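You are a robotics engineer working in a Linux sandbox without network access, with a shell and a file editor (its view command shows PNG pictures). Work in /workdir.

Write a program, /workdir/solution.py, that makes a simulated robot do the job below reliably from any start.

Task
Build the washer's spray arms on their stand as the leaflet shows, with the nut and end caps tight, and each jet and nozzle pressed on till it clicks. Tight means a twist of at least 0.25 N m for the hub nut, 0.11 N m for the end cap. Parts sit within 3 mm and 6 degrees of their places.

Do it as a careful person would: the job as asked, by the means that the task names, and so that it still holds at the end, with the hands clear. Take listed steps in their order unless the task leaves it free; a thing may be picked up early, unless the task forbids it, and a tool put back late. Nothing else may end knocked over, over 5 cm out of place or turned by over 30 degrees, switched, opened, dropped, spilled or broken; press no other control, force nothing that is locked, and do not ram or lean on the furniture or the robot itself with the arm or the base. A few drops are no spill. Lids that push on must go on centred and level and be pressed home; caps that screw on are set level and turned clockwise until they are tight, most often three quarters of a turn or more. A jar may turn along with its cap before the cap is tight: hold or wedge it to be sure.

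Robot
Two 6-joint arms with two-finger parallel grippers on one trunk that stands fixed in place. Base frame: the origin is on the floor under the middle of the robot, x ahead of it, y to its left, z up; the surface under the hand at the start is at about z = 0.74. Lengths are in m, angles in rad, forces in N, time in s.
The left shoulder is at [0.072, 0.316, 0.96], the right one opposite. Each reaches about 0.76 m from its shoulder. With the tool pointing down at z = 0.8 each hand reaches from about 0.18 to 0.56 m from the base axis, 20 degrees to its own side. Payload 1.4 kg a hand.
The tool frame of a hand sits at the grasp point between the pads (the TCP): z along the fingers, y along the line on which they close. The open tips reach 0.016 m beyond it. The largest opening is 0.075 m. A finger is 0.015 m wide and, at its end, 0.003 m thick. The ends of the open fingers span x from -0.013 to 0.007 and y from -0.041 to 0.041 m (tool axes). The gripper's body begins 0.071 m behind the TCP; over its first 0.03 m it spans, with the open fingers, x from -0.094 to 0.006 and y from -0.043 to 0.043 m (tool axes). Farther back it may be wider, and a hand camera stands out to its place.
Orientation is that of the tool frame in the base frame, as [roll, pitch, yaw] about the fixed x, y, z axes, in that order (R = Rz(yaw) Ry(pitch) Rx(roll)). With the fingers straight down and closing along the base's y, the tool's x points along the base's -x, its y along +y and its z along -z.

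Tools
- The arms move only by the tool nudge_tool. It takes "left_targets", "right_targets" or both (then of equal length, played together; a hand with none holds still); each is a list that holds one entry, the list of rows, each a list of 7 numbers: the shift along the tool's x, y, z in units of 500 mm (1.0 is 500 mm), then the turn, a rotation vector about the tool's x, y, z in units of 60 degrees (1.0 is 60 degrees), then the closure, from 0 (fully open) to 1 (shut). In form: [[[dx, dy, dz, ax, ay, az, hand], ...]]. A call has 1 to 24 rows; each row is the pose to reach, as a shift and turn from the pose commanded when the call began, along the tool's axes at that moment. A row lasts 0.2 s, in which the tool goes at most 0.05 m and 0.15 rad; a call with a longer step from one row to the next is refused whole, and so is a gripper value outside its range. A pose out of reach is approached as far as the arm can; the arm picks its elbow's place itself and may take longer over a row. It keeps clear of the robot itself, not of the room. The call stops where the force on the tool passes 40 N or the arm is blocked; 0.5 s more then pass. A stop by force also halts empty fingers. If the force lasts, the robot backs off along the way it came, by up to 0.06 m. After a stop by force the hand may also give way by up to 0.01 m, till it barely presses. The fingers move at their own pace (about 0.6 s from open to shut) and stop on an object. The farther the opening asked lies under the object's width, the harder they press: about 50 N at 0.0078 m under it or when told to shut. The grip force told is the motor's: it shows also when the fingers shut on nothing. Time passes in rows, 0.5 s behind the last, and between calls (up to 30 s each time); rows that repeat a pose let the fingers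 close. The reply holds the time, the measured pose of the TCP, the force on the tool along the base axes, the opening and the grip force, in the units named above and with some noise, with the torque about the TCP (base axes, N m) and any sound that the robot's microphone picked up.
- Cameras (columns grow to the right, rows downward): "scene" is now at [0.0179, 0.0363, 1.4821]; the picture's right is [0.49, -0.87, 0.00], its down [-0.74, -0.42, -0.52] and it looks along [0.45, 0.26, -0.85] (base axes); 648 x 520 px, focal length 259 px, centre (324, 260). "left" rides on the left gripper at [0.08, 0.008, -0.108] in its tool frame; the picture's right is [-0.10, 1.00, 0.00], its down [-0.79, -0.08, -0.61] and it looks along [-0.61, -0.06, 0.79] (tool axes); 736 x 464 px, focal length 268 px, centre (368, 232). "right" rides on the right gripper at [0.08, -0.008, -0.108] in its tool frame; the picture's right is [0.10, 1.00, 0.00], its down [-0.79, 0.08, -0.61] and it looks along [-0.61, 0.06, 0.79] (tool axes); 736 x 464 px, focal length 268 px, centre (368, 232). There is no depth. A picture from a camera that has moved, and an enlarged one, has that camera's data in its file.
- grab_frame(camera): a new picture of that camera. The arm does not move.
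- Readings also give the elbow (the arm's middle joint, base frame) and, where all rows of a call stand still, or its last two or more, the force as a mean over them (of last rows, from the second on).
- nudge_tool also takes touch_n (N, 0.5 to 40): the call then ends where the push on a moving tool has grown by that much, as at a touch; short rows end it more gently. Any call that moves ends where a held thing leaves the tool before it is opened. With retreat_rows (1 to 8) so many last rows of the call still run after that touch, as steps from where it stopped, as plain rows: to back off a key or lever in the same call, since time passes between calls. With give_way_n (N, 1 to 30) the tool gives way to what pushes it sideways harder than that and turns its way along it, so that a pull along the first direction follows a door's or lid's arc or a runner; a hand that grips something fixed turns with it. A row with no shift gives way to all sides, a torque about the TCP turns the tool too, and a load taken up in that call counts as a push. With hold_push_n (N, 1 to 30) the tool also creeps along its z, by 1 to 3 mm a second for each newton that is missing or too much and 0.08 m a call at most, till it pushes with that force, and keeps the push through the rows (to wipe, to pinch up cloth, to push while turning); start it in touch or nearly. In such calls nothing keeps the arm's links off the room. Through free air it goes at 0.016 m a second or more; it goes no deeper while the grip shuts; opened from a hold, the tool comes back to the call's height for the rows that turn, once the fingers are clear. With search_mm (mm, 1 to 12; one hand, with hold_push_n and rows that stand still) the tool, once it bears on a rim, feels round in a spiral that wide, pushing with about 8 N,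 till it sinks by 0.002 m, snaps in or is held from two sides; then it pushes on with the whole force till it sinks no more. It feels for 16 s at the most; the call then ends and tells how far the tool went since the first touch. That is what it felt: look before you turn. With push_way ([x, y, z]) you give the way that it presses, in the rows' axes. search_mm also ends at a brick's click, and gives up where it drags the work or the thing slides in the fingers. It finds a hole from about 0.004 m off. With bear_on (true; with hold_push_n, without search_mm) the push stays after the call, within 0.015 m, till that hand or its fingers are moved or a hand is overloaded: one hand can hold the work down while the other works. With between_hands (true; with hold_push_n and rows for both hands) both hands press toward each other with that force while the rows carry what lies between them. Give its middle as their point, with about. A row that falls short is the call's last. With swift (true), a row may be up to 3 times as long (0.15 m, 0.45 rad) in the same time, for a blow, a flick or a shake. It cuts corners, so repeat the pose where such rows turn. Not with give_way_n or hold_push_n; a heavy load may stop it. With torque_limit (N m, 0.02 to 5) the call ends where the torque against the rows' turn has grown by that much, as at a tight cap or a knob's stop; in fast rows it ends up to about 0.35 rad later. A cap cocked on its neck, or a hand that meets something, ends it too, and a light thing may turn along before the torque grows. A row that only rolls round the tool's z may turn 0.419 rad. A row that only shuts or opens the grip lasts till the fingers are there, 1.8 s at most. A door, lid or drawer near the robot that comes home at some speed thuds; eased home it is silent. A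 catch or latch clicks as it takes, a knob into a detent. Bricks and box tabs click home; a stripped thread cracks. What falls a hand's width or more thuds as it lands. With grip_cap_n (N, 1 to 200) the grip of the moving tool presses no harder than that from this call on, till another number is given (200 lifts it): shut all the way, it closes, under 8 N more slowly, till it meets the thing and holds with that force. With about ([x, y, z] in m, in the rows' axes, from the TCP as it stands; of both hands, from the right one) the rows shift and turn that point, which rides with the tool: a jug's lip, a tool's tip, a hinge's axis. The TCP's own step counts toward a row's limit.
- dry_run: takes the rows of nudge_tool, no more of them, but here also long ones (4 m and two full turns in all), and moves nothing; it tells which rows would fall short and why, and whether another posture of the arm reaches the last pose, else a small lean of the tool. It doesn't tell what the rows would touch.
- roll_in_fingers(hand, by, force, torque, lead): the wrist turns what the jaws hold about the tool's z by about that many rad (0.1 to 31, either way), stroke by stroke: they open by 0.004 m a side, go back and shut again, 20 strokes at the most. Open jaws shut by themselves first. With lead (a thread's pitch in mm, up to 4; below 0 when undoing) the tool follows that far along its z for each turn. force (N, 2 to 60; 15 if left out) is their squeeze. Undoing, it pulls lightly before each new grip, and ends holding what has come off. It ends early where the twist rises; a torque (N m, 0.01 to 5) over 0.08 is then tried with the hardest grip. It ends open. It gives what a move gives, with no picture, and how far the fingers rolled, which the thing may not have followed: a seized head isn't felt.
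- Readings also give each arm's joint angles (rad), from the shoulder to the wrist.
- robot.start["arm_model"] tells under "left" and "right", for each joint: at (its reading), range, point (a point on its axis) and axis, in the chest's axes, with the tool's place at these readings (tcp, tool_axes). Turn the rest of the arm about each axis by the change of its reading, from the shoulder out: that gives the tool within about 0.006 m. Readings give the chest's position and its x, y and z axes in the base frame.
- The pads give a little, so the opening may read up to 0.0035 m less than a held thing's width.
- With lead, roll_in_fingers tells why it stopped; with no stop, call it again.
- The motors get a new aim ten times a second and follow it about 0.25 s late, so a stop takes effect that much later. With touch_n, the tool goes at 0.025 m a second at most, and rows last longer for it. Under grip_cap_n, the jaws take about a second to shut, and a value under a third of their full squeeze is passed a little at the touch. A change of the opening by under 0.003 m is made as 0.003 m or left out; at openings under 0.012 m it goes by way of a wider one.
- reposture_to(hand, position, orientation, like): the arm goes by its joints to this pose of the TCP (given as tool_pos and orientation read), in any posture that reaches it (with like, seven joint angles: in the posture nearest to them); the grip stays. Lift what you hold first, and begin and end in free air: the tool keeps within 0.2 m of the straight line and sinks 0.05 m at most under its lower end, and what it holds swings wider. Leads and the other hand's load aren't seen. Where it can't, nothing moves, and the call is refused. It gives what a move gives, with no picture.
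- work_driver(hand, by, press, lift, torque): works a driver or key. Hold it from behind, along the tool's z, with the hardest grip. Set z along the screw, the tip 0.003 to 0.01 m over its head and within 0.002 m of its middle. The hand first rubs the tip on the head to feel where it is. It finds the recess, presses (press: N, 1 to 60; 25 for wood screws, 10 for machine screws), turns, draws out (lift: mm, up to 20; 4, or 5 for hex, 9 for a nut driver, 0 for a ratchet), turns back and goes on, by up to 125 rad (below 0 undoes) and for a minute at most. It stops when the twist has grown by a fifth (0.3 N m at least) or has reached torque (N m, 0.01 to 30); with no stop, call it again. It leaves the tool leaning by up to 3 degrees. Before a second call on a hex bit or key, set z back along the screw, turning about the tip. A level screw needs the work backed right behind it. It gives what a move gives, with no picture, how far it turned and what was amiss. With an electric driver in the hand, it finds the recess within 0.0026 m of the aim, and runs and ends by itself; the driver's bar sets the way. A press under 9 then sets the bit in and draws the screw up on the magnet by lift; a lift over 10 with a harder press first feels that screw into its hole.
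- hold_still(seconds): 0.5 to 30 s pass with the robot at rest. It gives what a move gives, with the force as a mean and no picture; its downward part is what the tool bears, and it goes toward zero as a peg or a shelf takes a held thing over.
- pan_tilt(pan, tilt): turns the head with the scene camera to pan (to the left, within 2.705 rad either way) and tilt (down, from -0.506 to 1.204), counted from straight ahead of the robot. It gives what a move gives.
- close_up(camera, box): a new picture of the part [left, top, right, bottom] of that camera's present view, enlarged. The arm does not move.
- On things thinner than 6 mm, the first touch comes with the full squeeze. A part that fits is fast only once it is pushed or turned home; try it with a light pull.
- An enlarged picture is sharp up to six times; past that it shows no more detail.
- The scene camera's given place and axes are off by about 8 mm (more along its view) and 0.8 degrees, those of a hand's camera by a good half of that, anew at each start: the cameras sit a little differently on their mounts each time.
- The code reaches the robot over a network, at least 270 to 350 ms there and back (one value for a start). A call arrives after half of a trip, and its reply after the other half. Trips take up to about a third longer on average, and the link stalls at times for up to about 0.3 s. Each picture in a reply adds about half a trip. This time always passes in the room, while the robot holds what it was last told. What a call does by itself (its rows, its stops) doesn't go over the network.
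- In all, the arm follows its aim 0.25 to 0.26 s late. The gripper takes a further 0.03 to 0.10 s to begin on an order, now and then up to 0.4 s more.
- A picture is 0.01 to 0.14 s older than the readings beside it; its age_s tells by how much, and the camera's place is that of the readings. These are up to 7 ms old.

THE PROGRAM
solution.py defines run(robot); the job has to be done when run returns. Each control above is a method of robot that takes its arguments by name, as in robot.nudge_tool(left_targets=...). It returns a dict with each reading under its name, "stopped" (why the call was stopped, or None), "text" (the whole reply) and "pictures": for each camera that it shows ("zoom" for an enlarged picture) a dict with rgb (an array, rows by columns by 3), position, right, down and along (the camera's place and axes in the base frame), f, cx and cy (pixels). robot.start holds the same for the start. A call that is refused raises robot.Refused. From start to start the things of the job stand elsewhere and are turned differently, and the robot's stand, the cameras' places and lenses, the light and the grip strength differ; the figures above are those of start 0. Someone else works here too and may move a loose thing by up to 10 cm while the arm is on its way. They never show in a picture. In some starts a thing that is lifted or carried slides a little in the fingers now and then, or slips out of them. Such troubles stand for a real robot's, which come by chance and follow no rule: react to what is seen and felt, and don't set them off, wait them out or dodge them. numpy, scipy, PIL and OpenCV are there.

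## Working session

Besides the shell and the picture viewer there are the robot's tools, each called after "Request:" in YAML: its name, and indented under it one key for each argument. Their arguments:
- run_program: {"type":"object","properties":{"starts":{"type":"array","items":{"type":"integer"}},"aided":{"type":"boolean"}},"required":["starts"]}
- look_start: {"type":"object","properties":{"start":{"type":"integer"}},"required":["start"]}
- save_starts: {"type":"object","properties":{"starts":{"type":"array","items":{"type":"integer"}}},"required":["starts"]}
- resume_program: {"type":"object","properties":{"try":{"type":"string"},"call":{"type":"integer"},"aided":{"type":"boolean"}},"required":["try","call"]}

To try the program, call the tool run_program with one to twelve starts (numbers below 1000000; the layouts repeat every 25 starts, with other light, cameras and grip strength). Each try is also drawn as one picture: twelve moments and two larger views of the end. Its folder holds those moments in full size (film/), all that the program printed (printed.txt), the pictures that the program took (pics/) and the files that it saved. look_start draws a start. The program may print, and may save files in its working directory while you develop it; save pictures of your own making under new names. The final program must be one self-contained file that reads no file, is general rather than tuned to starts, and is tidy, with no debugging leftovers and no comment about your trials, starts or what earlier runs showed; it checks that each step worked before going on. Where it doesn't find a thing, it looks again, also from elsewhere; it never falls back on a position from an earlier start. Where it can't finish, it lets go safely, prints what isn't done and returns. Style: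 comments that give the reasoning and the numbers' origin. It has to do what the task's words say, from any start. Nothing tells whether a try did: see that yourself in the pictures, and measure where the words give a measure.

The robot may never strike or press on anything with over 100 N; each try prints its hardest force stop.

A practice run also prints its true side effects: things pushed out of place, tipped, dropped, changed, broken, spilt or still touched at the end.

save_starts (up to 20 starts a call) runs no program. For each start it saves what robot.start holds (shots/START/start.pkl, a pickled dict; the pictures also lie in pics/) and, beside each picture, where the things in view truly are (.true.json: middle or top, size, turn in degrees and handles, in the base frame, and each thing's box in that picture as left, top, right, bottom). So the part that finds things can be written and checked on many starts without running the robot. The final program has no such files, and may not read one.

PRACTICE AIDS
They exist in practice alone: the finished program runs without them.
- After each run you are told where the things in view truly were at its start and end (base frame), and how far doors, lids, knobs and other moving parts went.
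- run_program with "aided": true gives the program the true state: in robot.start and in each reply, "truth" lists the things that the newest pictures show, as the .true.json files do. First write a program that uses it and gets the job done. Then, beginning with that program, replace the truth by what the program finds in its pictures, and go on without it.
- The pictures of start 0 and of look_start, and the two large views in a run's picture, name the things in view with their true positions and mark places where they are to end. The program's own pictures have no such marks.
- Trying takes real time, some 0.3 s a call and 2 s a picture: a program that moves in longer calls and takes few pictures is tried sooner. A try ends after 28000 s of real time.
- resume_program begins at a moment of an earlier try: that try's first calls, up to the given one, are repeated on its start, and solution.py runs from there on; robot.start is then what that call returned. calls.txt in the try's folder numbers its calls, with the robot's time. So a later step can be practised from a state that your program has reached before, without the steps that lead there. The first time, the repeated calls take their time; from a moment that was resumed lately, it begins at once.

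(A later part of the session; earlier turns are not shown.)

View /workdir/pics/a.png

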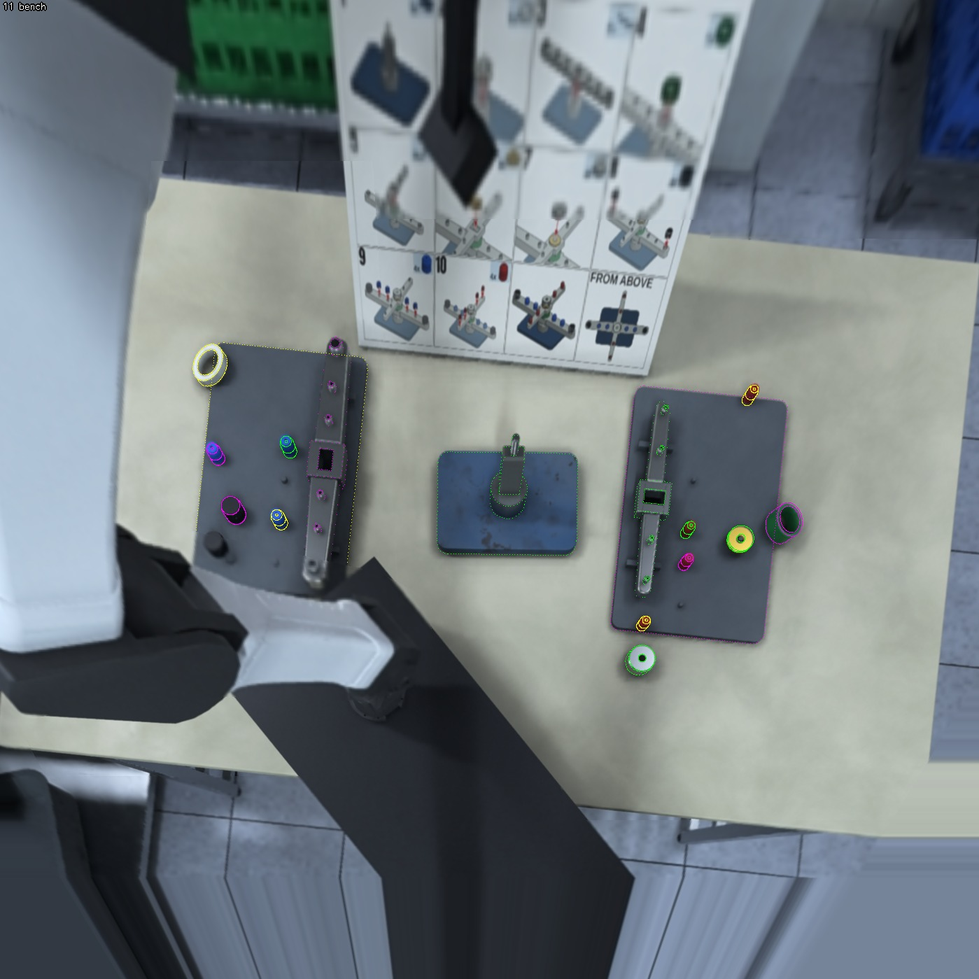

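```bash
cd /workdir/src; cat b_vis.py g_find.py
```

```text
from a_geo import *
# ---------------------------------------------------------------- shapes

CREASE, OUTLINE, HOLE = range(3)


class Solid:
    """A convex piece. Its edges show as the outline, and where it folds by more than `crease`."""

    def __init__(self, points, crease=0.5, weight=1.):
        hull = ConvexHull(points)
        self.points, self.weight = points[hull.vertices], weight
        self.planes = np.unique(hull.equations.round(6), axis=0)
        normals = hull.equations[:, :3]
        face, corner = np.divmod(np.arange(3 * len(normals)), 3)
        other = hull.neighbors.ravel()
        fold = angle_between(normals[face], normals[other])
        keep = (face < other) & (fold > 2e-3)
        face, corner = face[keep], corner[keep]
        self.a, self.b = (points[hull.simplices[face, (corner + k) % 3]] for k in (1, 2))
        self.n1, self.n2, self.sharp = normals[face], normals[other[keep]], fold[keep] > crease

    def edges(self, eye):
        """Both ends, the outward direction and the sort of each edge that faces the eye."""
        f1, f2 = (np.sum((eye - self.a) * n, 1) > 0 for n in (self.n1, self.n2))
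        k = (f1 != f2) | (f1 & f2 & self.sharp)
        return self.a[k], self.b[k], (self.n1 + self.n2)[k], np.where(f1 != f2, OUTLINE, CREASE)[k]

    def hides(self, X, eye):
        """Which lines of sight pass through the piece (shrunk by 0.2 mm, to spare its own skin)."""
        near = X @ self.planes[:, :3].T + self.planes[:, 3] + 0.2 * MM
        far = self.planes[:, :3] @ eye + self.planes[:, 3] + 0.2 * MM
        t = near / np.where(np.abs(near - far) < 1e-12, 1e-12, near - far)
        enter = np.where(near > 0, np.where(far > 0, 2, t), 0).max(1)
        leave = np.where((far > 0) & (near <= 0), t, 1).min(1)
        return enter < leave


class Rim:
    """A level loop on a face that looks up (facing 1), down (-1) or outward (0): the rim of a
    hole, or a groove. A blind hole is darker than the face."""

    def __init__(self, points, facing=1, weight=2., blind=True):
        self.points, self.weight, self.sort = points, weight, HOLE if blind else CREASE
        self.normals = facing * UP if facing else unit(points - points.mean(0))

    def edges(self, eye):
        a, b = self.points, np.roll(self.points, -1, 0)
        k = np.sum(unit(eye - a) * self.normals, 1) > 0.15
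        return a[k], b[k], (a.mean(0) - (a + b) / 2)[k], np.full(k.sum(), self.sort)

    def hides(self, X, eye):
        return np.zeros(len(X), bool)


# The builders take millimetres.
def circle(r, z, x=0., n=32):
    a = np.arange(n) * 2 * np.pi / n
    return np.c_[x + r * np.cos(a), r * np.sin(a), np.full(n, z)] * MM


def oblong(a, b, z, r=0.):
    """A rectangle of half sides a and b, its corners rounded by r."""
    t = np.linspace(0, np.pi / 2, 6 if r else 1)
    return np.vstack([np.c_[sx * (a - r) + r * np.cos(t + k * np.pi / 2),
                            sy * (b - r) + r * np.sin(t + k * np.pi / 2), np.full(len(t), z)]
                      for k, (sx, sy) in enumerate(((1, 1), (-1, 1), (-1, -1), (1, -1)))]) * MM


def lathe(*profile, x=0., n=32, **looks):
    return Solid(np.vstack([circle(r, z, x, n) for r, z in profile]), **looks)


def stack(*layers, **looks):
    return Solid(np.vstack(layers), **looks)


# ---------------------------------------------------------------- pictures

def camera_pose(picture):
    axes = np.c_[picture['right'], picture['down'], picture['along']]
    return pose(rotm(rotvec(axes)), picture['position'])


class View:
    """A picture with its camera's pose, and the shapes known to stand in the way."""

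    def __init__(self, image, f, centre, T, hiders=(), valid=None):
        self.image, self.f, self.centre, self.T = image, f, np.asarray(centre), T
        self.hiders, self.size = list(hiders), np.array(image.shape[1::-1])
        self.valid = np.ones(image.shape[:2], np.uint8) if valid is None else valid

    @classmethod
    def of(cls, picture, T, hiders=()):
        image = cv2.GaussianBlur(np.asarray(picture['rgb'], np.float32), (0, 0), 0.7)
        return cls(image, picture['f'], (picture['cx'] - 0.5, picture['cy'] - 0.5), T, hiders)

    @property
    def eye(self):
        return self.T[:3, 3]

    def project(self, X):
        c = apply(inv(self.T), X)
        return c[..., :2] / np.maximum(c[..., 2:], 1e-3) * self.f + self.centre

    def ray(self, uv):
        uv = (np.asarray(uv, float) - self.centre) / self.f
        return np.concatenate([uv, np.ones_like(uv[..., :1])], -1) @ self.T[:3, :3].T

    def on_level(self, uv, z):
        d = self.ray(uv)
        return self.eye + d * (z - self.eye[2]) / d[..., 2:]

    def shows(self, uv):
        inside = np.all((uv > 2) & (uv < self.size - 3), -1)
        u, v = np.moveaxis(np.clip(uv, 0, self.size - 1).astype(int), -1, 0)
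        return inside & (self.valid[v, u] > 0)

    def patch(self, X, half, grain, along=None):
        """What a camera at the same place would show round X, with `grain` metres a pixel: aimed
        at X, or along a given way. Straight down gives a plan, in which sizes are true."""
        along = unit(X - self.eye) if along is None else along
        down = unit(np.cross(along, self.T[:3, 0]))
        R = np.c_[np.cross(down, along), down, along]
        at, n = (X - self.eye) @ R / grain, 2 * int(half / grain) + 1
        lens = lambda f, c: np.array([[f, 0, c[0]], [0, f, c[1]], [0, 0, 1]])
        H = lens(self.f, self.centre) @ self.T[:3, :3].T @ R @ np.linalg.inv(lens(at[2], n // 2 - at))
        depth = max((X - self.eye) @ self.T[:3, 2], 0.05)
        smooth = cv2.GaussianBlur(self.image, (0, 0), 0.55 * self.f * grain / depth)
        flags = cv2.INTER_LINEAR | cv2.WARP_INVERSE_MAP
        image = cv2.warpPerspective(smooth, H, (n, n), flags=flags, borderMode=cv2.BORDER_REPLICATE)
        valid = cv2.erode(cv2.warpPerspective(self.valid, H, (n, n), flags=flags), np.ones((5, 5)))
        view = View(image, at[2], n // 2 - at[:2], pose(R, self.eye), (), valid)
        for shape, T in self.hiders:
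            corners = [view.project(apply(T, piece.points)) for piece in shape]
            pieces = [piece for piece, uv in zip(shape, corners) if uv.max(0).min() > 0 and uv.min(0).max() < n]
            view.hiders += [(pieces, T)] if pieces else []
        return view

    def behind(self, hiders):
        return View(self.image, self.f, self.centre, self.T, hiders, self.valid)


def sample(image, uv):
    m = uv.astype(np.float32).reshape(-1, uv.shape[-2], 2)
    out = cv2.remap(image, m[..., 0], m[..., 1], cv2.INTER_LINEAR, borderMode=cv2.BORDER_REPLICATE)
    return out.reshape(uv.shape[:-1] + image.shape[2:])


def visible_edges(shape, T, view, count):
    """Points spread over the edges that the view should show: on the shape, in the picture,
    the outward normal there, and the sort of edge."""
    eye = apply(inv(T), view.eye)
    edges = [piece.edges(eye) for piece in shape]
    owner = np.repeat(np.arange(len(shape)), [len(e[0]) for e in edges])
    a, b, out, sort = (np.concatenate(column) for column in zip(*edges))
    if not len(a):
        return a, a[:, :2], a[:, :2], sort
    seen = norm(np.cross(b - a, unit(a - eye))) / norm(a - eye)
    length = np.r_[0, np.cumsum(seen * np.array([piece.weight for piece in shape])[owner])]
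    at = (np.arange(count) + 0.5) / count * length[-1]
    k = np.searchsorted(length, at) - 1
    X = a[k] + (b - a)[k] * ((at - length[k]) / np.diff(length)[k])[:, None]
    W = apply(T, X)
    uv = view.project(W)
    along, outward = (view.project(apply(T, X + 1e-4 * unit(d[k]))) - uv for d in (b - a, out))
    normal = unit(along[:, ::-1] * [1, -1])
    normal[np.sum(normal * outward, 1) < 0] *= -1
    ok = view.shows(uv) & ((W - view.eye) @ view.T[:3, 2] > 0.02)
    for i, piece in enumerate(shape):
        test = ok & (owner[k] != i)
        ok[test] = ~piece.hides(X[test], eye)
    for other, place in view.hiders:
        there, from_there = apply(inv(place), W), apply(inv(place), view.eye)
        for piece in other:
            ok[ok] = ~piece.hides(there[ok], from_there)
    return X[ok], uv[ok], normal[ok], sort[k][ok]


def gradient(image):
    return [cv2.Sobel(image, cv2.CV_32F, *d, scale=1 / 8) for d in ((1, 0), (0, 1))]


class Search:
    """Slides a shape's edges over a patch and rates how well their directions agree with the
    picture's, from 0 for chance to 1. Contrast counts only up to a few grey levels a pixel,
    so dim edges weigh as much as highlights. `tint` mixes the colours so that the part is
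    brighter than its ground; then its outline has a known sign, as the rim of a hole has.
    The rating falls if less than the share `least` of the edges is in view."""

    def __init__(self, patch, tint=None, floor=1.5, least=0.125):
        self.patch, self.tinted, self.least = patch, tint is not None, least
        gx, gy = gradient(patch.image)
        power = (gx * gx + gy * gy).mean(2) + floor ** 2
        fields = [((gx * gx - gy * gy).mean(2) / power, 2 * (gx * gy).mean(2) / power)]
        for mix in (tint if self.tinted else (0, 0, 0), (1 / 3,) * 3):
            x, y = gx @ np.float32(mix), gy @ np.float32(mix)
            size = -np.sqrt(x * x + y * y + floor ** 2)
            fields.append((x / size, y / size))
        self.fields = [np.dstack(f) * patch.valid[..., None] for f in fields]

    def map(self, shape, T, reach, count=160):
        """The rating for each shift by up to `reach` pixels."""
        _, uv, normal, sort = visible_edges(shape, T, self.patch, count)
        if not self.tinted:
            sort = np.where(sort == OUTLINE, CREASE, sort)
        doubled = np.c_[normal[:, 0] ** 2 - normal[:, 1] ** 2, 2 * normal.prod(1)]
        weights = np.where(sort[:, None] == CREASE, doubled, normal).astype(np.float32)
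        fields = [np.pad(f, ((reach,) * 2, (reach,) * 2, (0, 0))) for f in self.fields]
        n = 2 * reach + 1
        total = np.zeros((n, n), np.float32)
        for (u, v), w, s in zip(np.rint(uv).astype(int), weights, sort):
            total += fields[s][v:v + n, u:u + n] @ w
        return total / max(len(uv), count * self.least)

    def best(self, shape, T, reach, count=160):
        """The best rating within `reach` metres across the line of sight, and its pose."""
        view = self.patch
        grain = (T[:3, 3] - view.eye) @ view.T[:3, 2] / view.f
        pixels = int(reach / grain)
        rating = self.map(shape, T, pixels, count)
        v, u = np.unravel_index(rating.argmax(), rating.shape)
        return rating.max(), shift(T, view.T[:3, :2] @ [u - pixels, v - pixels] * grain)


def nearest_edges(view, uv, normal, sort, reach, tint):
    """The sharpest edge within `reach` pixels across each point, nearer ones preferred;
    and its strength in grey levels a pixel."""
    step = max(0.5, reach / 16)
    d = np.arange(-reach - 2 * step, reach + 2.01 * step, step)
    line = uv[:, None] + d[:, None] * normal[:, None]
    aside = max(1, step) * normal[:, None, ::-1] * [-1, 1]
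    profile = sum(sample(view.image, line + k * aside) for k in (-1, 0, 1)) / 3
    drop = (profile[:, :-2] - profile[:, 2:]) / 2 / min(step, 1.5)
    slope = norm(drop) / np.sqrt(3)
    slope[sort == HOLE] = np.maximum(drop[sort == HOLE].mean(2), 0)
    if tint is not None:
        slope[sort == OUTLINE] = np.maximum(drop[sort == OUTLINE] @ tint, 0)
    d, mid = d[2:-2], slope[:, 1:-1]
    peak = (mid >= slope[:, :-2]) & (mid > slope[:, 2:])
    k = np.where(peak, np.sqrt(mid) * np.exp(-0.7 * (d / reach) ** 2), 0).argmax(1)
    rows = np.arange(len(k))
    left, top, right = (slope[rows, k + i] for i in range(3))
    fine = np.clip(0.5 * (left - right) / np.minimum(left - 2 * top + right, -1e-6), -0.5, 0.5)
    return uv + (d[k] + step * fine)[:, None] * normal, np.where(peak[rows, k], top, 0)


def refine(views, shape, T, expected, prior, reaches, tint=None, count=300):
    """Pulls the pose on to the pictures' edges, with an ever shorter reach (Gauss-Newton,
    with outliers weighed down). Gives the pose, the share of edge points met, and the
    pose's weight matrix."""
    H, share = prior, 0.
    for reach in reaches:
        found = []
        for view in views:
            X, uv, normal, sort = visible_edges(shape, T, view, count)
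            if len(X) >= 8:
                pixels = max(2., reach * view.f / norm(apply(T, X.mean(0)) - view.eye))
                at, slope = nearest_edges(view, uv, normal, sort, pixels, tint)
                found.append((view, X, at, normal, np.clip(slope - 0.5, 0, 1), pixels))
        for tolerance in (0.6, 0.4, 0.25, 0.18) if found else ():
            H, pull, met = prior.copy(), -prior @ diff(T, expected), []
            for view, X, at, normal, trust, pixels in found:
                W = apply(T, X)
                miss = np.sum((at - view.project(W)) * normal, 1)
                c = apply(inv(view.T), W)
                g = np.c_[normal, -np.sum(normal * c[:, :2], 1) / c[:, 2]] * view.f / c[:, 2:]
                g = g @ view.T[:3, :3].T
                J = np.c_[g, np.cross(W - T[:3, 3], g)]
                scale = max(0.5, pixels * tolerance)
                # Neighbouring points err alike, so a picture counts as 40 points at most.
                w = trust / (1 + (miss / scale) ** 2) ** 2 / scale ** 2 * min(1, 40 / len(miss))
                H += J.T @ (J * w[:, None])
                pull += J.T @ (miss * w)
                met.append((np.abs(miss) < max(1., 0.3 * pixels)) & (trust > 0.3))
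            T, share = moved(T, np.linalg.solve(H, pull)), np.concatenate(met).mean()
    return T, share, H

from f_cal import *
# ---------------------------------------------------------------- parts seen from close by

class Part:
    """A part at the pose T; `grip` is its pose in the tool while held, `seat` where it was mounted.
    It is `perched` if it stays on top of its seat and has to be taken off again."""

    def __init__(self, kind, T):
        self.kind, self.T, self.grip, self.seat, self.perched = kind, T, None, None, False

    @property
    def middle(self):
        return middle(self.kind, self.T)


def middle(kind, T):
    return apply(T, [0, 0, kind.height / 2])


def flat(z):
    """A level ground. Grounds are functions that give the height under each point."""
    return lambda X: z


def resting(kind, R, X, ground):
    """The pose with the axes R that has its middle over X and lies on the ground. The ground is
    taken a little inside the part's rim, lest a wall beside it count."""
    T = pose(R, X - R[:, 2] * kind.height / 2)
    P = apply(T, kind.feet)
    return shift(T, (ground(X + (0.7 if kind.round else 1) * (P - X)) - P[:, 2]).max() * UP)


def attitudes(kind, R):
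    """The ways that a part may have come to rest: on an end, on its side, or leaning on an edge."""
    if not kind.round:
        return [rz(heading_of(R[:, 0]) + yaw * DEG) @ rx(roll * DEG) for yaw in (-4, -2, 0, 2, 4) for roll in range(-44, 45, 22)]
    leans = ((0, 1), (22, 8), (65, 8), (90, 24), (115, 8), (158, 8), (180, 1))
    leans = leans[:2 if kind.height < 0.01 else 4] if kind.reversible else leans
    return [rz(2 * np.pi * k / n) @ ry(lean * DEG) for lean, n in leans for k in range(n)]


def leaning(T):
    """How far a part is from lying square on an end or on its side."""
    return abs((angle_between(T[:3, 2], UP) + np.pi / 4) % (np.pi / 2) - np.pi / 4)


def lowest(kind, T):
    return apply(T, kind.points)[:, 2].min()


def squared(kind, T, ground):
    """Takes the picture's error out of the pose of a part that lies square."""
    if leaning(T) > (6 if kind.round else 2) * DEG:
        return shift(T, max(0, TABLE - lowest(kind, T)) * UP)
    lean = angle_between(T[:3, 2], UP)
    back = rotm(unit(np.cross(UP, T[:3, 2])) * (np.round(lean / (np.pi / 2)) * np.pi / 2 - lean))
    square = resting(kind, back @ T[:3, :3], middle(kind, T), ground)
    return square if abs(square[2, 3] - T[2, 3]) < 0.007 else T


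def locate(view, kind, X, ground, reach, turns):
    """The rating and the pose of a part that rests within `reach` of X, turned in one of these ways."""
    grain = max(np.clip(kind.radius / 28, 0.35 * MM, MM), 0.6 * (X - view.eye) @ view.T[:3, 2] / view.f)
    search = Search(view.patch(X, kind.radius + kind.height / 2 + reach, grain), kind.tint, least=0.5 if kind.round else 0.25)
    view = view.behind(search.patch.hiders)

    def grounded(T):
        for _ in range(2):
            centre = middle(kind, T)
            height = middle(kind, resting(kind, T[:3, :3], centre, ground))[2]
            T = shift(T, view.on_level(view.project(centre), height) - centre)
        return T

    def polished(T):
        # The readings leave the height of the ground uncertain by 3 mm.
        prior = stiffness(np.eye(3), [0.02, 0.02, 0.003], 0.15 if len(turns) > 1 else 0.03)
        T = refine([view], kind.shape, T, T, prior, grain * np.array([5, 3, 2, 1.2]), kind.tint, kind.edge_count)[0]
        return search.map(kind.shape, T, 0, kind.edge_count)[0, 0], T

    # Most parts lie square, so a leaning pose has to fit a little better to be believed.
    worth = lambda fit: fit[0] - 0.05 * (kind.round and leaning(fit[1]) > 8 * DEG)
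    tries = sorted((search.best(kind.shape, resting(kind, R, X, ground), reach) for R in turns), key=worth)
    found = [polished(grounded(T)) for _, T in tries[-5:]]
    T = max(found, key=worth)[1]
    if len(turns) > 1:
        # The ways tried lie far apart, so the best one is varied once more.
        nudges = [rotm(9 * DEG * T[:3, :3] @ rz(a)[0]) for a in np.arange(6) * np.pi / 3] if kind.round else [
            rotm(a * DEG * T[:3, 0]) for a in (-10, 10)]
        found += [polished(pose(R, middle(kind, T)) @ shift(T, -middle(kind, T))) for R in nudges]
    say('      locate', kind.name, [(round(float(f[0]), 2), round(angle_between(f[1][:3, 2], UP) / DEG)) for f in found])  #DBG
    return max(found, key=worth)
```

```bash
cd /workdir/src; cat d_arm.py; cat ed.py; cat harness.py y_run.py
```

```text
from c_parts import *
# ---------------------------------------------------------------- the arms
# Link lengths and ranges are those of robot.start["arm_model"]. Angles are kept in one
# convention for both arms: yaw, shoulder, elbow, wrist pitch, wrist yaw, roll.

SIDES = {'left': 1, 'right': -1}
UPPER_ARM, FOREARM, KINK = 0.264, np.hypot(0.245, 0.06), np.arctan2(0.06, 0.245)
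LOWEST = np.array([-2.583, -1.536, 0.035, -1.536, -1.536, -2.059])
HIGHEST = np.array([3.019, 2.059, 3.054, 1.536, 1.536, 2.059])


def shoulder(side):
    return np.array([0.06, 0.3 * side, 0.96])


def forward(side, q):
    """The tool's pose by the drawing, with a point on each joint's axis and these axes."""
    R, p, points, axes = np.eye(3), shoulder(side), [], []
    for link, axis, angle in (((0, 0, 0), 2, q[0]), ((0.02, 0, 0), 1, q[1]),
                              ((0, 0, UPPER_ARM), 1, q[2] - np.pi / 2), ((0.245, 0, 0.06), 1, q[3]),
                              ((0.074, 0, 0), 2, -q[4]), ((0, 0, 0), 0, q[5])):
        p = p + R @ link
        points.append(p)
        axes.append(R[:, axis])
        R = R @ turn(axis, angle)
    axes[4] = -axes[4]
    return pose(R @ ry(np.pi / 2), p + R @ [0.1663, 0, -0.044]), np.array(points), np.array(axes)


def inverse(side, T):
    """Joint angles for a pose or a stack of poses; NaN where the arm is too short."""
    R = T[..., :3, :3]
    wrist = T[..., :3, 3] - 0.1663 * R[..., 2] - 0.044 * R[..., 0] - shoulder(side)
    yaw = heading_of(wrist)
    M = rz(-yaw) @ R @ ry(-np.pi / 2)
    swing, pitch = -np.arcsin(np.clip(M[..., 1, 0], -1, 1)), np.arctan2(-M[..., 2, 0], M[..., 0, 0])
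    N = rz(swing) @ ry(-pitch) @ M
    r, z = norm(wrist[..., :2]) - 0.02 - 0.074 * np.cos(pitch), wrist[..., 2] + 0.074 * np.sin(pitch)
    cos = (r * r + z * z - UPPER_ARM ** 2 - FOREARM ** 2) / (2 * UPPER_ARM * FOREARM)
    bend = np.where(np.abs(cos) <= 1, np.arccos(np.clip(cos, -1, 1)), np.nan)
    lean = np.arctan2(r, z) - np.arctan2(FOREARM * np.sin(bend), UPPER_ARM + FOREARM * np.cos(bend))
    return np.stack([yaw, lean, bend + KINK, pitch - lean - bend - KINK + np.pi / 2, swing,
                     np.arctan2(N[..., 2, 1], N[..., 1, 1])], -1)


def leeway(side, q):
    """The angle left to the nearest stop. An elbow that is nearly straight has little reach left
    for its angle, so there 40 mm of reach count as 1 rad."""
    u = q * [-side, 1, 1, 1, 1, 1]
    left = np.minimum(np.minimum(u - LOWEST, HIGHEST - u).min(-1), 1.6 * (q[..., 2] - KINK) ** 2)
    return np.nan_to_num(left, nan=-1.)


def jacobian(side, q, point):
    _, points, axes = forward(side, q)
    return np.vstack([np.cross(axes, point - points).T, axes.T])


def weight_torques(side, q):
    """Rough torques of the links' own weight; the joints sag and rub in proportion."""
    T, P, axes = forward(side, q)
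    torque = np.zeros(6)
    for middle, kg, n in (((P[1] + P[2]) / 2, 1.5, 2), ((P[2] + P[3]) / 2, 1., 3), (P[4], 0.6, 4),
                          (apply(T, [-0.04, 0, -0.1]), 0.8, 6)):
        torque[:n] += np.sum(axes[:n] * np.cross(middle - P[:n], -9.81 * kg * UP), 1)
    return torque


def swing(start, end, bulge, count):
    """Angles evenly from start to end; half way, the arm is stretched out by the angle `bulge`."""
    return np.linspace(start, end, count) + np.outer(np.sin(np.linspace(0, np.pi, count)), [0, bulge, -bulge, 0, 0, 0])


def pointing(heading, tilt=0.):
    """The tool's axes with the fingers `tilt` out from straight down toward `heading`.
    They close across the heading, and the camera is on the side they come from."""
    return rz(heading) @ ry(-np.asarray(tilt)) @ np.diag([-1., 1, -1])


# A finger from its tip to its root: z, its span in x, its thickness (mm, tool axes).
FINGER = ((16, -7, 7, 3), (-20, -40, 7.5, 9), (-62, -100, 8, 22))
TIP = np.array([0, 0, 0.016])
OPEN = 0.075


def finger_shapes(width, margin=1.5):
    return [Solid(np.array([[x, side * (width / MM / 2 + y), z + margin] for z, back, front, thick in FINGER
                            for x in (back - margin, front + margin) for y in (-margin / 3, thick + margin)]) * MM)
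            for side in (1, -1)]


class Arm:
    """One arm. `q` holds the motors' readings, `T` the tool's true pose as calibrated."""

    # What parts the readings from the truth, and the spread expected of each: joint offsets,
    # the camera's mount, the arm's place in the head camera's world, sag per N m, and backlash.
    OFFSET, MOUNT, BASE, SAG, BACKLASH = (slice(6 * i, 6 * i + 6) for i in range(5))
    SPREAD = np.r_[.03, .012, .012, [.045] * 3, .005, .004, .006, [.006] * 3, [.01] * 3, .008, .008, .014,
                   1e-5, .0006, .0006, [.004] * 3, [.001] * 6]
    USUAL = np.r_[np.zeros(18), np.array([0, .04, .02, .2, .15, 0, .12, .04, .04, .06, .16, .09]) * DEG]
    MOST_MADE_UP = 0.15     # rad; see `believe`
    # A moving joint trails its command by about this much, because of its friction, and
    # comes to rest at random within about SCATTER of that.
    TRAIL = np.array([.45, .7, 1.05, 1.35, .95, .7]) * DEG
    TRAIL_PER_NM = np.array([0, .09, 0, 0, 0, 0]) * DEG
    STIFFNESS = np.array([80, 80, 80, 20, 10, 10])      # N m a rad, from force and lag under load
    SCATTER = np.array([.12, .35, .3, .4, .2, .2]) * DEG

    def __init__(self, robot, hand):
        self.robot, self.hand, self.side = robot, hand, SIDES[hand]
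        self.believe(self.USUAL)
        self.friction = np.array([[1, 1.12, 1.15, 1, 1, 1], [1, 0.87, 0.82, 1, 1, 1]])     # backward, forward
        self.q, self.play = inverse(self.side, self.reading(robot.start)), np.zeros(6)
        self.mount = inv(self.reading(robot.start)) @ camera_pose(robot.start['pictures'][hand])
        self.whole = robot.start['pictures'][hand]
        self.closure, self.held, self.parked, self.other, self.clicks = 0., None, False, None, 0
        self.twisted, self.stops = False, []        # whether the last stop came from a torque limit; poses of other stops
        self.take(robot.start)
        self.restate()

    def reading(self, reply):
        R = Rotation.from_euler('xyz', reply[self.hand + '_orientation']).as_matrix()
        return pose(R, reply[self.hand + '_tool_pos'])

    def note_pose(self, T):
        q = inverse(self.side, T)
        if not np.isnan(q).any():
            # Each gear lies on the side of its backlash that it was last driven to.
            self.q, self.play = q, np.clip(self.play + (q - self.q) / (0.15 * DEG), -1, 1)

    def take(self, reply):
        self.reply, self.width = reply, reply[self.hand + '_grip_width']
        self.clicks += 'snap' in reply['text'] or 'click' in reply['text']
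        self.note_pose(self.reading(reply))
        return reply

    def call(self, name, **arguments):
        return self.take(getattr(self.robot, name)(**arguments))

    # -- readings and truth

    def believe(self, errors):
        """Takes these errors as the arm's. The hand cameras show that the tip's error is taken out
        again by one rigid motion, which suits the space before the shoulder. The joints make that
        motion up, but by a limited angle, so it fades where the elbow is nearly straight."""
        self.errors, centre = errors, pose(p=shoulder(self.side))
        self.base = moved(centre, errors[self.BASE]) @ inv(centre)
        self.made_up = np.eye(4)
        postures = [np.array([yaw, lean, bend, np.pi - lean - bend, 0, 0])
                    for yaw in (-0.4, 0.4) for lean, bend in ((0.3, 2.), (0.3, 1.55), (0.85, 1.3))]
        read, true = (np.array([forward(self.side, q + k * self.twist(q, 0))[0][:3, 3] for q in postures]) for k in (0, 1))
        R = Rotation.align_vectors(read - read.mean(0), true - true.mean(0))[0].as_matrix()
        self.made_up = pose(R, read.mean(0) - R @ true.mean(0))

    def limited(self, change):
        return change / np.maximum(1, np.abs(change).max(-1, keepdims=True) / self.MOST_MADE_UP)

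    def twist(self, q, play):
        """How far the joints truly are from these readings."""
        e, T = self.errors, forward(self.side, q)[0]
        J = jacobian(self.side, q, T[:3, 3])
        change = J.T @ np.linalg.solve(J @ J.T + 1e-4 * np.eye(6), diff(self.made_up @ T, T))
        return e[self.OFFSET] + e[self.SAG] * weight_torques(self.side, q) - e[self.BACKLASH] * play + self.limited(change)

    @property
    def lens(self):
        return moved(self.mount, self.errors[self.MOUNT])

    def true_pose(self, q, play):
        return self.base @ forward(self.side, q + self.twist(q, play))[0]

    @property
    def T(self):
        return self.true_pose(self.q, self.play)

    def levers(self, point):
        """The Jacobian at a point that is given in the tool's axes."""
        q = self.q + self.twist(self.q, self.play)
        return jacobian(self.side, q, apply(forward(self.side, q)[0], point))

    def roughly(self, T):
        """Motor angles for a stack of true poses, leaving out sag and backlash."""
        true, plain = (inverse(self.side, inv(B) @ T) for B in (self.base, self.base @ self.made_up))
        change = np.where(np.isnan(plain[..., 2:3]), [0, -0.5, 1, -0.5, 0, 0], true - plain)
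        return true - self.limited(change) - self.errors[self.OFFSET]

    def angles(self, T):
        true, q = inverse(self.side, inv(self.base) @ T), self.roughly(T)
        if leeway(self.side, q) < 0.02:
            raise Trouble('out of reach')
        for _ in range(4):
            q = true - self.twist(q, np.clip(self.play + (q - self.q) / (0.3 * DEG), -1, 1))
        return q

    # -- moving

    def restate(self, q=None):
        """Rows count from the last command, which no reply tells; this sets it anew."""
        self.aim = self.q if q is None else q
        self.command = forward(self.side, self.aim)[0]
        self.call('reposture_to', hand=self.hand, position=self.command[:3, 3].tolist(),
                  orientation=Rotation.from_matrix(self.command[:3, :3]).as_euler('xyz').tolist(),
                  like=list(self.reply[self.hand + '_joint angles']))

    def relax(self):
        """Takes back a command that lies beyond what the hand touches."""
        here = forward(self.side, self.q)[0]
        self.rows(steps(self.command, here, 0.015, 0.1) + [here])

    def rows(self, poses, **options):
        """Plays commanded poses. Gives whether they all ran."""
        for i in range(0, len(poses), 24):
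            offsets = [diff(inv(self.command) @ P, np.eye(4)) for P in poses[i:i + 24]]
            table = [[*(d[:3] / 0.5).tolist(), *(d[3:] / (60 * DEG)).tolist(), self.closure] for d in offsets]
            reply = self.call('nudge_tool', **{self.hand + '_targets': [table]}, **options)
            self.command = poses[i:i + 24][-1]
            self.aim = inverse(self.side, self.command)
            if reply['stopped'] or 'out of reach' in reply['text']:
                self.twisted = 'torque' in (reply['stopped'] or '')
                self.stops += [] if self.twisted else [self.T]
                self.restate()
                return False
        return True

    def trail(self, q, way):
        friction = np.where(way > 0, self.friction[1], self.friction[0])
        return friction * (self.TRAIL + self.TRAIL_PER_NM * np.abs(weight_torques(self.side, q)))

    def droop(self, q):
        """How much the joints give under the held part's weight."""
        if self.held is None or not self.held.kind.kg:
            return 0
        return jacobian(self.side, q, forward(self.side, q)[0][:3, 3])[2] * 9.81 * self.held.kind.kg / self.STIFFNESS

    def follow(self, path, rest=2, **stop):
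        """Leads the motors through these angles. Each command runs ahead of a moving joint by
        as much as friction holds it back; on a short way, by as much as it does already. A joint
        that is to stand still is slackened, or it would slip while the others move."""
        start, lag = self.q, self.aim - self.q - self.droop(self.q)
        lead = np.clip(lag, -0.35 * self.trail(start, -1), 0.35 * self.trail(start, 1))
        at, reversed_at, poses = start, start, [self.command]
        for q in path:
            moves, way = np.abs(q - at) > 0.12 * DEG, np.sign(q - at)
            trail = self.trail(q, way)
            taut = (np.abs(q - start) < 3.5 * DEG) & (way * lag > 0.7 * trail)
            reversed_at = np.where(moves & (way * lead < 0), at, reversed_at)
            lead, at = np.where(moves, np.where(taut, lag, way * trail), lead), np.where(moves, q, at)
            aim = at + lead + self.droop(q)
            aim[2] = max(aim[2], KINK + 2 * DEG)
            poses += steps(poses[-1], forward(self.side, aim)[0], 0.049, 0.147)
        if not self.rows(poses[1:] + poses[-1:] * rest, **stop):
            if stop and self.twisted:
                return False
            raise Trouble('the %s arm was stopped on its way' % self.hand)
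        TRAILS.append((self.side, start, at, lead, self.q, len(poses), path[-3:], self.held and self.held.kind.name))  #DBG
        # Friction differs from arm to arm; each long move tells a little more of it.
        felt = np.clip(np.sign(lead) * (at + lead - self.q) / self.trail(at, lead), 0.5, 1.5)
        self.friction *= np.where((np.abs(at - reversed_at) > 3 * DEG) & [lead < 0, lead > 0], felt, 1) ** 0.08
        return True

    def strain(self, goal):
        """A short move under load: the command stays as far ahead as the load has made it."""
        command = forward(self.side, self.angles(goal) + self.aim - self.q)[0]
        if not self.rows(steps(self.command, command, 0.012, 0.06) + [command]):
            raise Trouble('the %s arm was stopped under its load' % self.hand)

    def sweep(self, start, end, bulge):
        """The angles of `swing`, as far apart as one row can go."""
        for n in itertools.count(2):
            path = swing(start, end, bulge, n)
            P = np.array([forward(self.side, q)[0] for q in path])
            E = inv(P[:-1]) @ P[1:]
            if norm(E[:, :3, 3]).max() < 0.046 and norm(rotvec(E[:, :3, :3])).max() < 0.138:
                return list(path[1:])

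    def line(self, *goals, step=0.015, rest=2):
        """Straight from pose to pose."""
        poses = [self.T]
        for goal in goals:
            poses += steps(poses[-1], goal, step, 5 * step)
        self.follow([self.angles(P) for P in poses[1:]], rest)

    def dip(self, goal, point, tries=2):
        """Takes a point of the tool to its height in `goal` by the shoulder alone: however that
        joint sticks and slips, the point keeps to one arc. Gives how much too high it ends."""
        for again in range(tries):
            high = (apply(self.T, point) - apply(goal, point))[2]
            if (high if again else abs(high)) < 1.2 * MM:
                break
            change = np.eye(6)[1] * high / -self.levers(point)[2, 1]
            self.follow(self.q + change * np.linspace(0, 1, 2 + int(abs(high) / 0.003))[1:, None])
            say('      dip', round(high / MM, 1), '->', mmdeg(apply(self.T, point) - apply(goal, point)), self.reply[self.hand + '_force'])  #DBG
        return (apply(self.T, point) - apply(goal, point))[2]

    def settle(self, goal, point, within, free_spin=False, tries=4):
        """Brings a point of the tool on to the arc along which `dip` takes it to its place in
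        `goal`. A joint that starts to move jumps and stops a little at random, so only the
        fewest and finest that will do are used. A lean of 1 degree counts like 0.35 mm; a round
        part may spin almost freely."""
        weight = np.r_[1, 1, 0, np.array([0.35, 0.35, 0.15 if free_spin else 0.6]) * MM / DEG]
        for left in range(tries, -1, -1):
            T, J = self.T, self.levers(point)
            along_arc = weight[:, None] * (np.eye(6) - np.outer(J[:, 1] / J[2, 1], np.eye(6)[2]))
            miss = along_arc @ np.r_[apply(goal, point) - apply(T, point), diff(goal, T)[3:] * (1, 1, not free_spin)]
            J, best, change = along_arc @ J, 0.8 * norm(miss) ** 2, None
            for used in map(np.array, itertools.product((False, True), repeat=6)):
                if used.any() and not used[1]:
                    d = np.zeros(6)
                    d[used] = np.linalg.lstsq(J[:, used], miss, rcond=0.01)[0]
                    d = np.sign(d) * np.maximum(np.abs(d), 1.1 * self.SCATTER)
                    cost = norm(J @ d - miss) ** 2 + np.sum((J * (self.SCATTER + 0.05 * np.abs(d)))[:, used] ** 2)
                    if cost < best:
                        best, change = cost, d
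            if norm(miss) < within or change is None or not left:
                say('      settled', mmdeg(miss / np.where(weight, weight, 1)), 'high', mmdeg(apply(T, point) - apply(goal, point))[2])  #DBG
                return
            slack = self.errors[self.BACKLASH] * (np.sign(change) - self.play) * (change != 0)
            self.follow([self.q + change + slack])
            say('      settle', mmdeg(miss / np.where(weight, weight, 1)), (change / DEG).round(2))  #DBG

    def poise(self, goal, point, within, free_spin=False, least=0.001):
        """Settles at least so high over the goal, and near enough to dip."""
        high = lambda: (apply(self.T, point) - apply(goal, point))[2]
        for _ in range(2):
            if not least + 0.001 < high() < 0.012:
                self.dip(shift(goal, 0.006 * UP), point, 1)
            self.settle(goal, point, within, free_spin)
            if least < high() < 0.016:
                break

    def bear(self, newtons, point):
        """Presses straight down at this point. The joints are springs, so each is commanded ahead
        by its share of the force's torque, and by its friction."""
        torque = -newtons * self.levers(point)[2]
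        ahead = torque / self.STIFFNESS
        rub = np.sign(ahead) * np.minimum(2 * np.abs(ahead), self.trail(self.q, ahead))
        command = forward(self.side, self.q + ahead + rub)[0]
        return self.rows(steps(self.command, command, 0.008, 0.05) + [command] * 2)

    def jaws(self, width, **options):
        self.closure = float(np.clip(1 - width / OPEN, 0, 1))
        self.rows([self.command], **options)

    # -- seeing

    def look(self, X=None, span=None, hiders=()):
        """A picture, enlarged so that it is `span` high at the point X."""
        box = None
        if X is not None:
            c = apply(inv(self.T @ self.lens), X)
            f, centre = self.whole['f'], (self.whole['cx'], self.whole['cy'])
            box = zoom_box(self.whole, c[:2] / c[2] * f + centre, span / c[2] * f)
        picture = snapshot(self.robot, self.hand, box)
        self.note_pose(camera_pose(picture) @ inv(self.mount))
        return View.of(picture, self.T @ self.lens, [(finger_shapes(self.width), self.T), *hiders])


def zoom_box(whole, middle, height):
    """A box of the whole picture's proportions; enlarging past six times brings nothing."""
    size = np.array(np.shape(whole['rgb'])[1::-1])
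    half = size / 2 * np.clip(height / size[1], 1 / 5.8, 1)
    middle = np.clip(middle, half, size - half)
    return [int(round(b)) for b in (*(middle - half), *(middle + half))]


def snapshot(robot, camera, box=None):
    if box is None:
        return robot.grab_frame(camera=camera)['pictures'][camera]
    return robot.close_up(camera=camera, box=box)['pictures']['zoom']

def sub(f,a,b,n=1):
    s=open(f).read();assert s.count(a)>=1,(f,a);assert n==0 or s.count(a)==n,(f,a,s.count(a));open(f,'w').write(s.replace(a,b))
def between(f,a,b,new):
    s=open(f).read();i=s.index(a);j=s.index(b,i) if b else len(s);open(f,'w').write(s[:i]+new+s[j:])
import pickle,time,os,traceback
from PIL import Image
np.set_printoptions(precision=4,suppress=True,linewidth=200,legacy='1.25')
OUT=open('out.txt','w');LOG=[];TRAILS=[];VIEWS=[];STATE={'n':0,'pics':0,'t':0}
def say(*a): print(*a,file=OUT,flush=True)
def mmdeg(x): return (np.asarray(x)*([1e3]*3+[57.3]*3)[:len(x)]).round(1)
def show(view,items,name,X=None,half=None,count=500):
    if X is not None: view=view.patch(X,half,half/200)
    im=np.clip(view.image,0,255).astype(np.uint8).copy()
    for k,(shape,T) in enumerate(items):
        for u in visible_edges(shape,T,view,count)[1]: im[int(round(u[1])),int(round(u[0]))]=[(255,0,255),(0,255,0),(255,255,0)][k%3]
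    t='%d %s'%(STATE['n'],name);cv2.putText(im,t,(3,13),0,.42,(0,0,0),3);cv2.putText(im,t,(3,13),0,.42,(255,255,255),1)
    os.makedirs('dbg',exist_ok=True);STATE['pics']+=1
    Image.fromarray(im).save('dbg/%04d_%03d_%s.jpg'%(STATE['n'],STATE['pics'],name.replace(' ','_')),quality=92)
class Spy:
    def __init__(s,robot): s.robot=robot;s.start=robot.start;s.Refused=robot.Refused;s.truth=robot.start.get('truth')
    def __getattr__(s,name):
        def f(**kw):
            STATE['n']+=1
            try: r=getattr(s.robot,name)(**kw)
            except s.Refused as e: say('   [%d %s REFUSED]'%(STATE['n'],name),e);raise
            STATE['t']=r.get('time_s',STATE['t'])
            if r.get('truth'): s.truth=r['truth']
            x=[l for l in r['text'].split('\n') if l and not l.startswith(('stops so far','left_','right_','chest','head','time_s','left joints','right joints'))]
            if x and name not in('grab_frame','close_up'): say('   [%d %s %.0fs]'%(STATE['n'],name,STATE['t']),{k:v for k,v in kw.items() if 'targets' not in k and k not in('like','position','orientation')},x)
            LOG.append((STATE['n'],name,kw,{k:v for k,v in r.items() if k!='pictures'}))
            return r
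        return f
    def __reduce__(s): return (dict,())
def checkpoint(job,name):
    say('=== checkpoint',name,'call',STATE['n'],'t',round(STATE['t']))
    if name=='setback':
        STATE['setbacks']=STATE.get('setbacks',0)+1
        if job.robot.truth: say('   truth',[(t['name'],t['centre'],t['tilt']) for t in job.robot.truth][:6])
        if STATE['setbacks']>12: raise RuntimeError('dev limit')
    os.makedirs('ck',exist_ok=True);import gzip;f=gzip.open('ck/%04d.pkl'%STATE['n'],'wb',1);pickle.dump((STATE['n'],freeze(job,{})),f);f.close()
def dump(): pickle.dump(LOG,open('log.pkl','wb'));pickle.dump(TRAILS,open('trails.pkl','wb'))
def freeze(o,memo):
    n=type(o).__name__
    if isinstance(o,Spy): return('@robot',)
    if n=='Kind': return('@kind',o.name)
    if n in CLASSES:
        if id(o) in memo: return('@ref',memo[id(o)])
        memo[id(o)]=k=len(memo);return('@obj',n,k,{a:freeze(v,memo) for a,v in o.__dict__.items()})
    if type(o) in(list,tuple): return type(o)(freeze(v,memo) for v in o)
    if type(o) is dict: return{a:freeze(v,memo) for a,v in o.items()}
    return o
def unfreeze(o,robot,memo):
    if type(o) is tuple and o and isinstance(o[0],str) and o[0][:1]=='@':
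        if o[0]=='@robot': return robot
        if o[0]=='@kind': return [k for k in globals().values() if type(k).__name__=='Kind' and k.name==o[1]][0]
        if o[0]=='@ref': return memo[o[1]]
        x=memo[o[2]]=object.__new__(globals()[o[1]]);x.__dict__.update({'stops':[]} if o[1]=='Arm' else {});x.__dict__.update({a:unfreeze(v,robot,memo) for a,v in o[3].items()});return x
    if type(o) in(list,tuple): return type(o)(unfreeze(v,robot,memo) for v in o)
    if type(o) is dict: return{a:unfreeze(v,robot,memo) for a,v in o.items()}
    return o
CLASSES=('Solid','Rim','Job','Arm','Part','Seat','Bench','Head')
def thaw(path,robot):
    import gzip
    n,x=pickle.load(gzip.open(path));STATE['n']=n;return unfreeze(x,robot,{})
def keep(view,name,**what):
    os.makedirs('views',exist_ok=True);STATE['pics']+=1
    pickle.dump(dict(image=cv2.imencode('.png',np.clip(view.image+.5,0,255).astype(np.uint8))[1],f=view.f,centre=view.centre,T=view.T,**freeze(what,{})),open('views/%04d_%s.pkl'%(STATE['n'],name.replace(' ','_')),'wb'))

def show_bench(plan,bench):
    show(plan,[(p.kind.shape,p.T) for p in bench.loose()]+[(BOARD,T) for T in bench.boards]+bench.assembly(),'bench',count=300)
from l_job import *
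RESUME=None;AGAIN=False
def run(robot):
    robot=Spy(robot);job=None
    try:
        if RESUME:
            job=thaw(RESUME,robot)
            for a in job.arms: a.believe(a.errors)
            for a in job.arms: a.take(robot.start) if 'left_tool_pos' in robot.start else 0
            if AGAIN: job.recover()
        else: job=Job(robot);job.prepare()
        job.work()
        print('done')
    except Trouble as e: print('Not done:',e,job.done)
    except Exception: say(traceback.format_exc());print(traceback.format_exc()[-600:])
    try: job.withdraw()
    except Exception: say(traceback.format_exc());print(traceback.format_exc()[-300:])
    say('end',STATE);dump()
```

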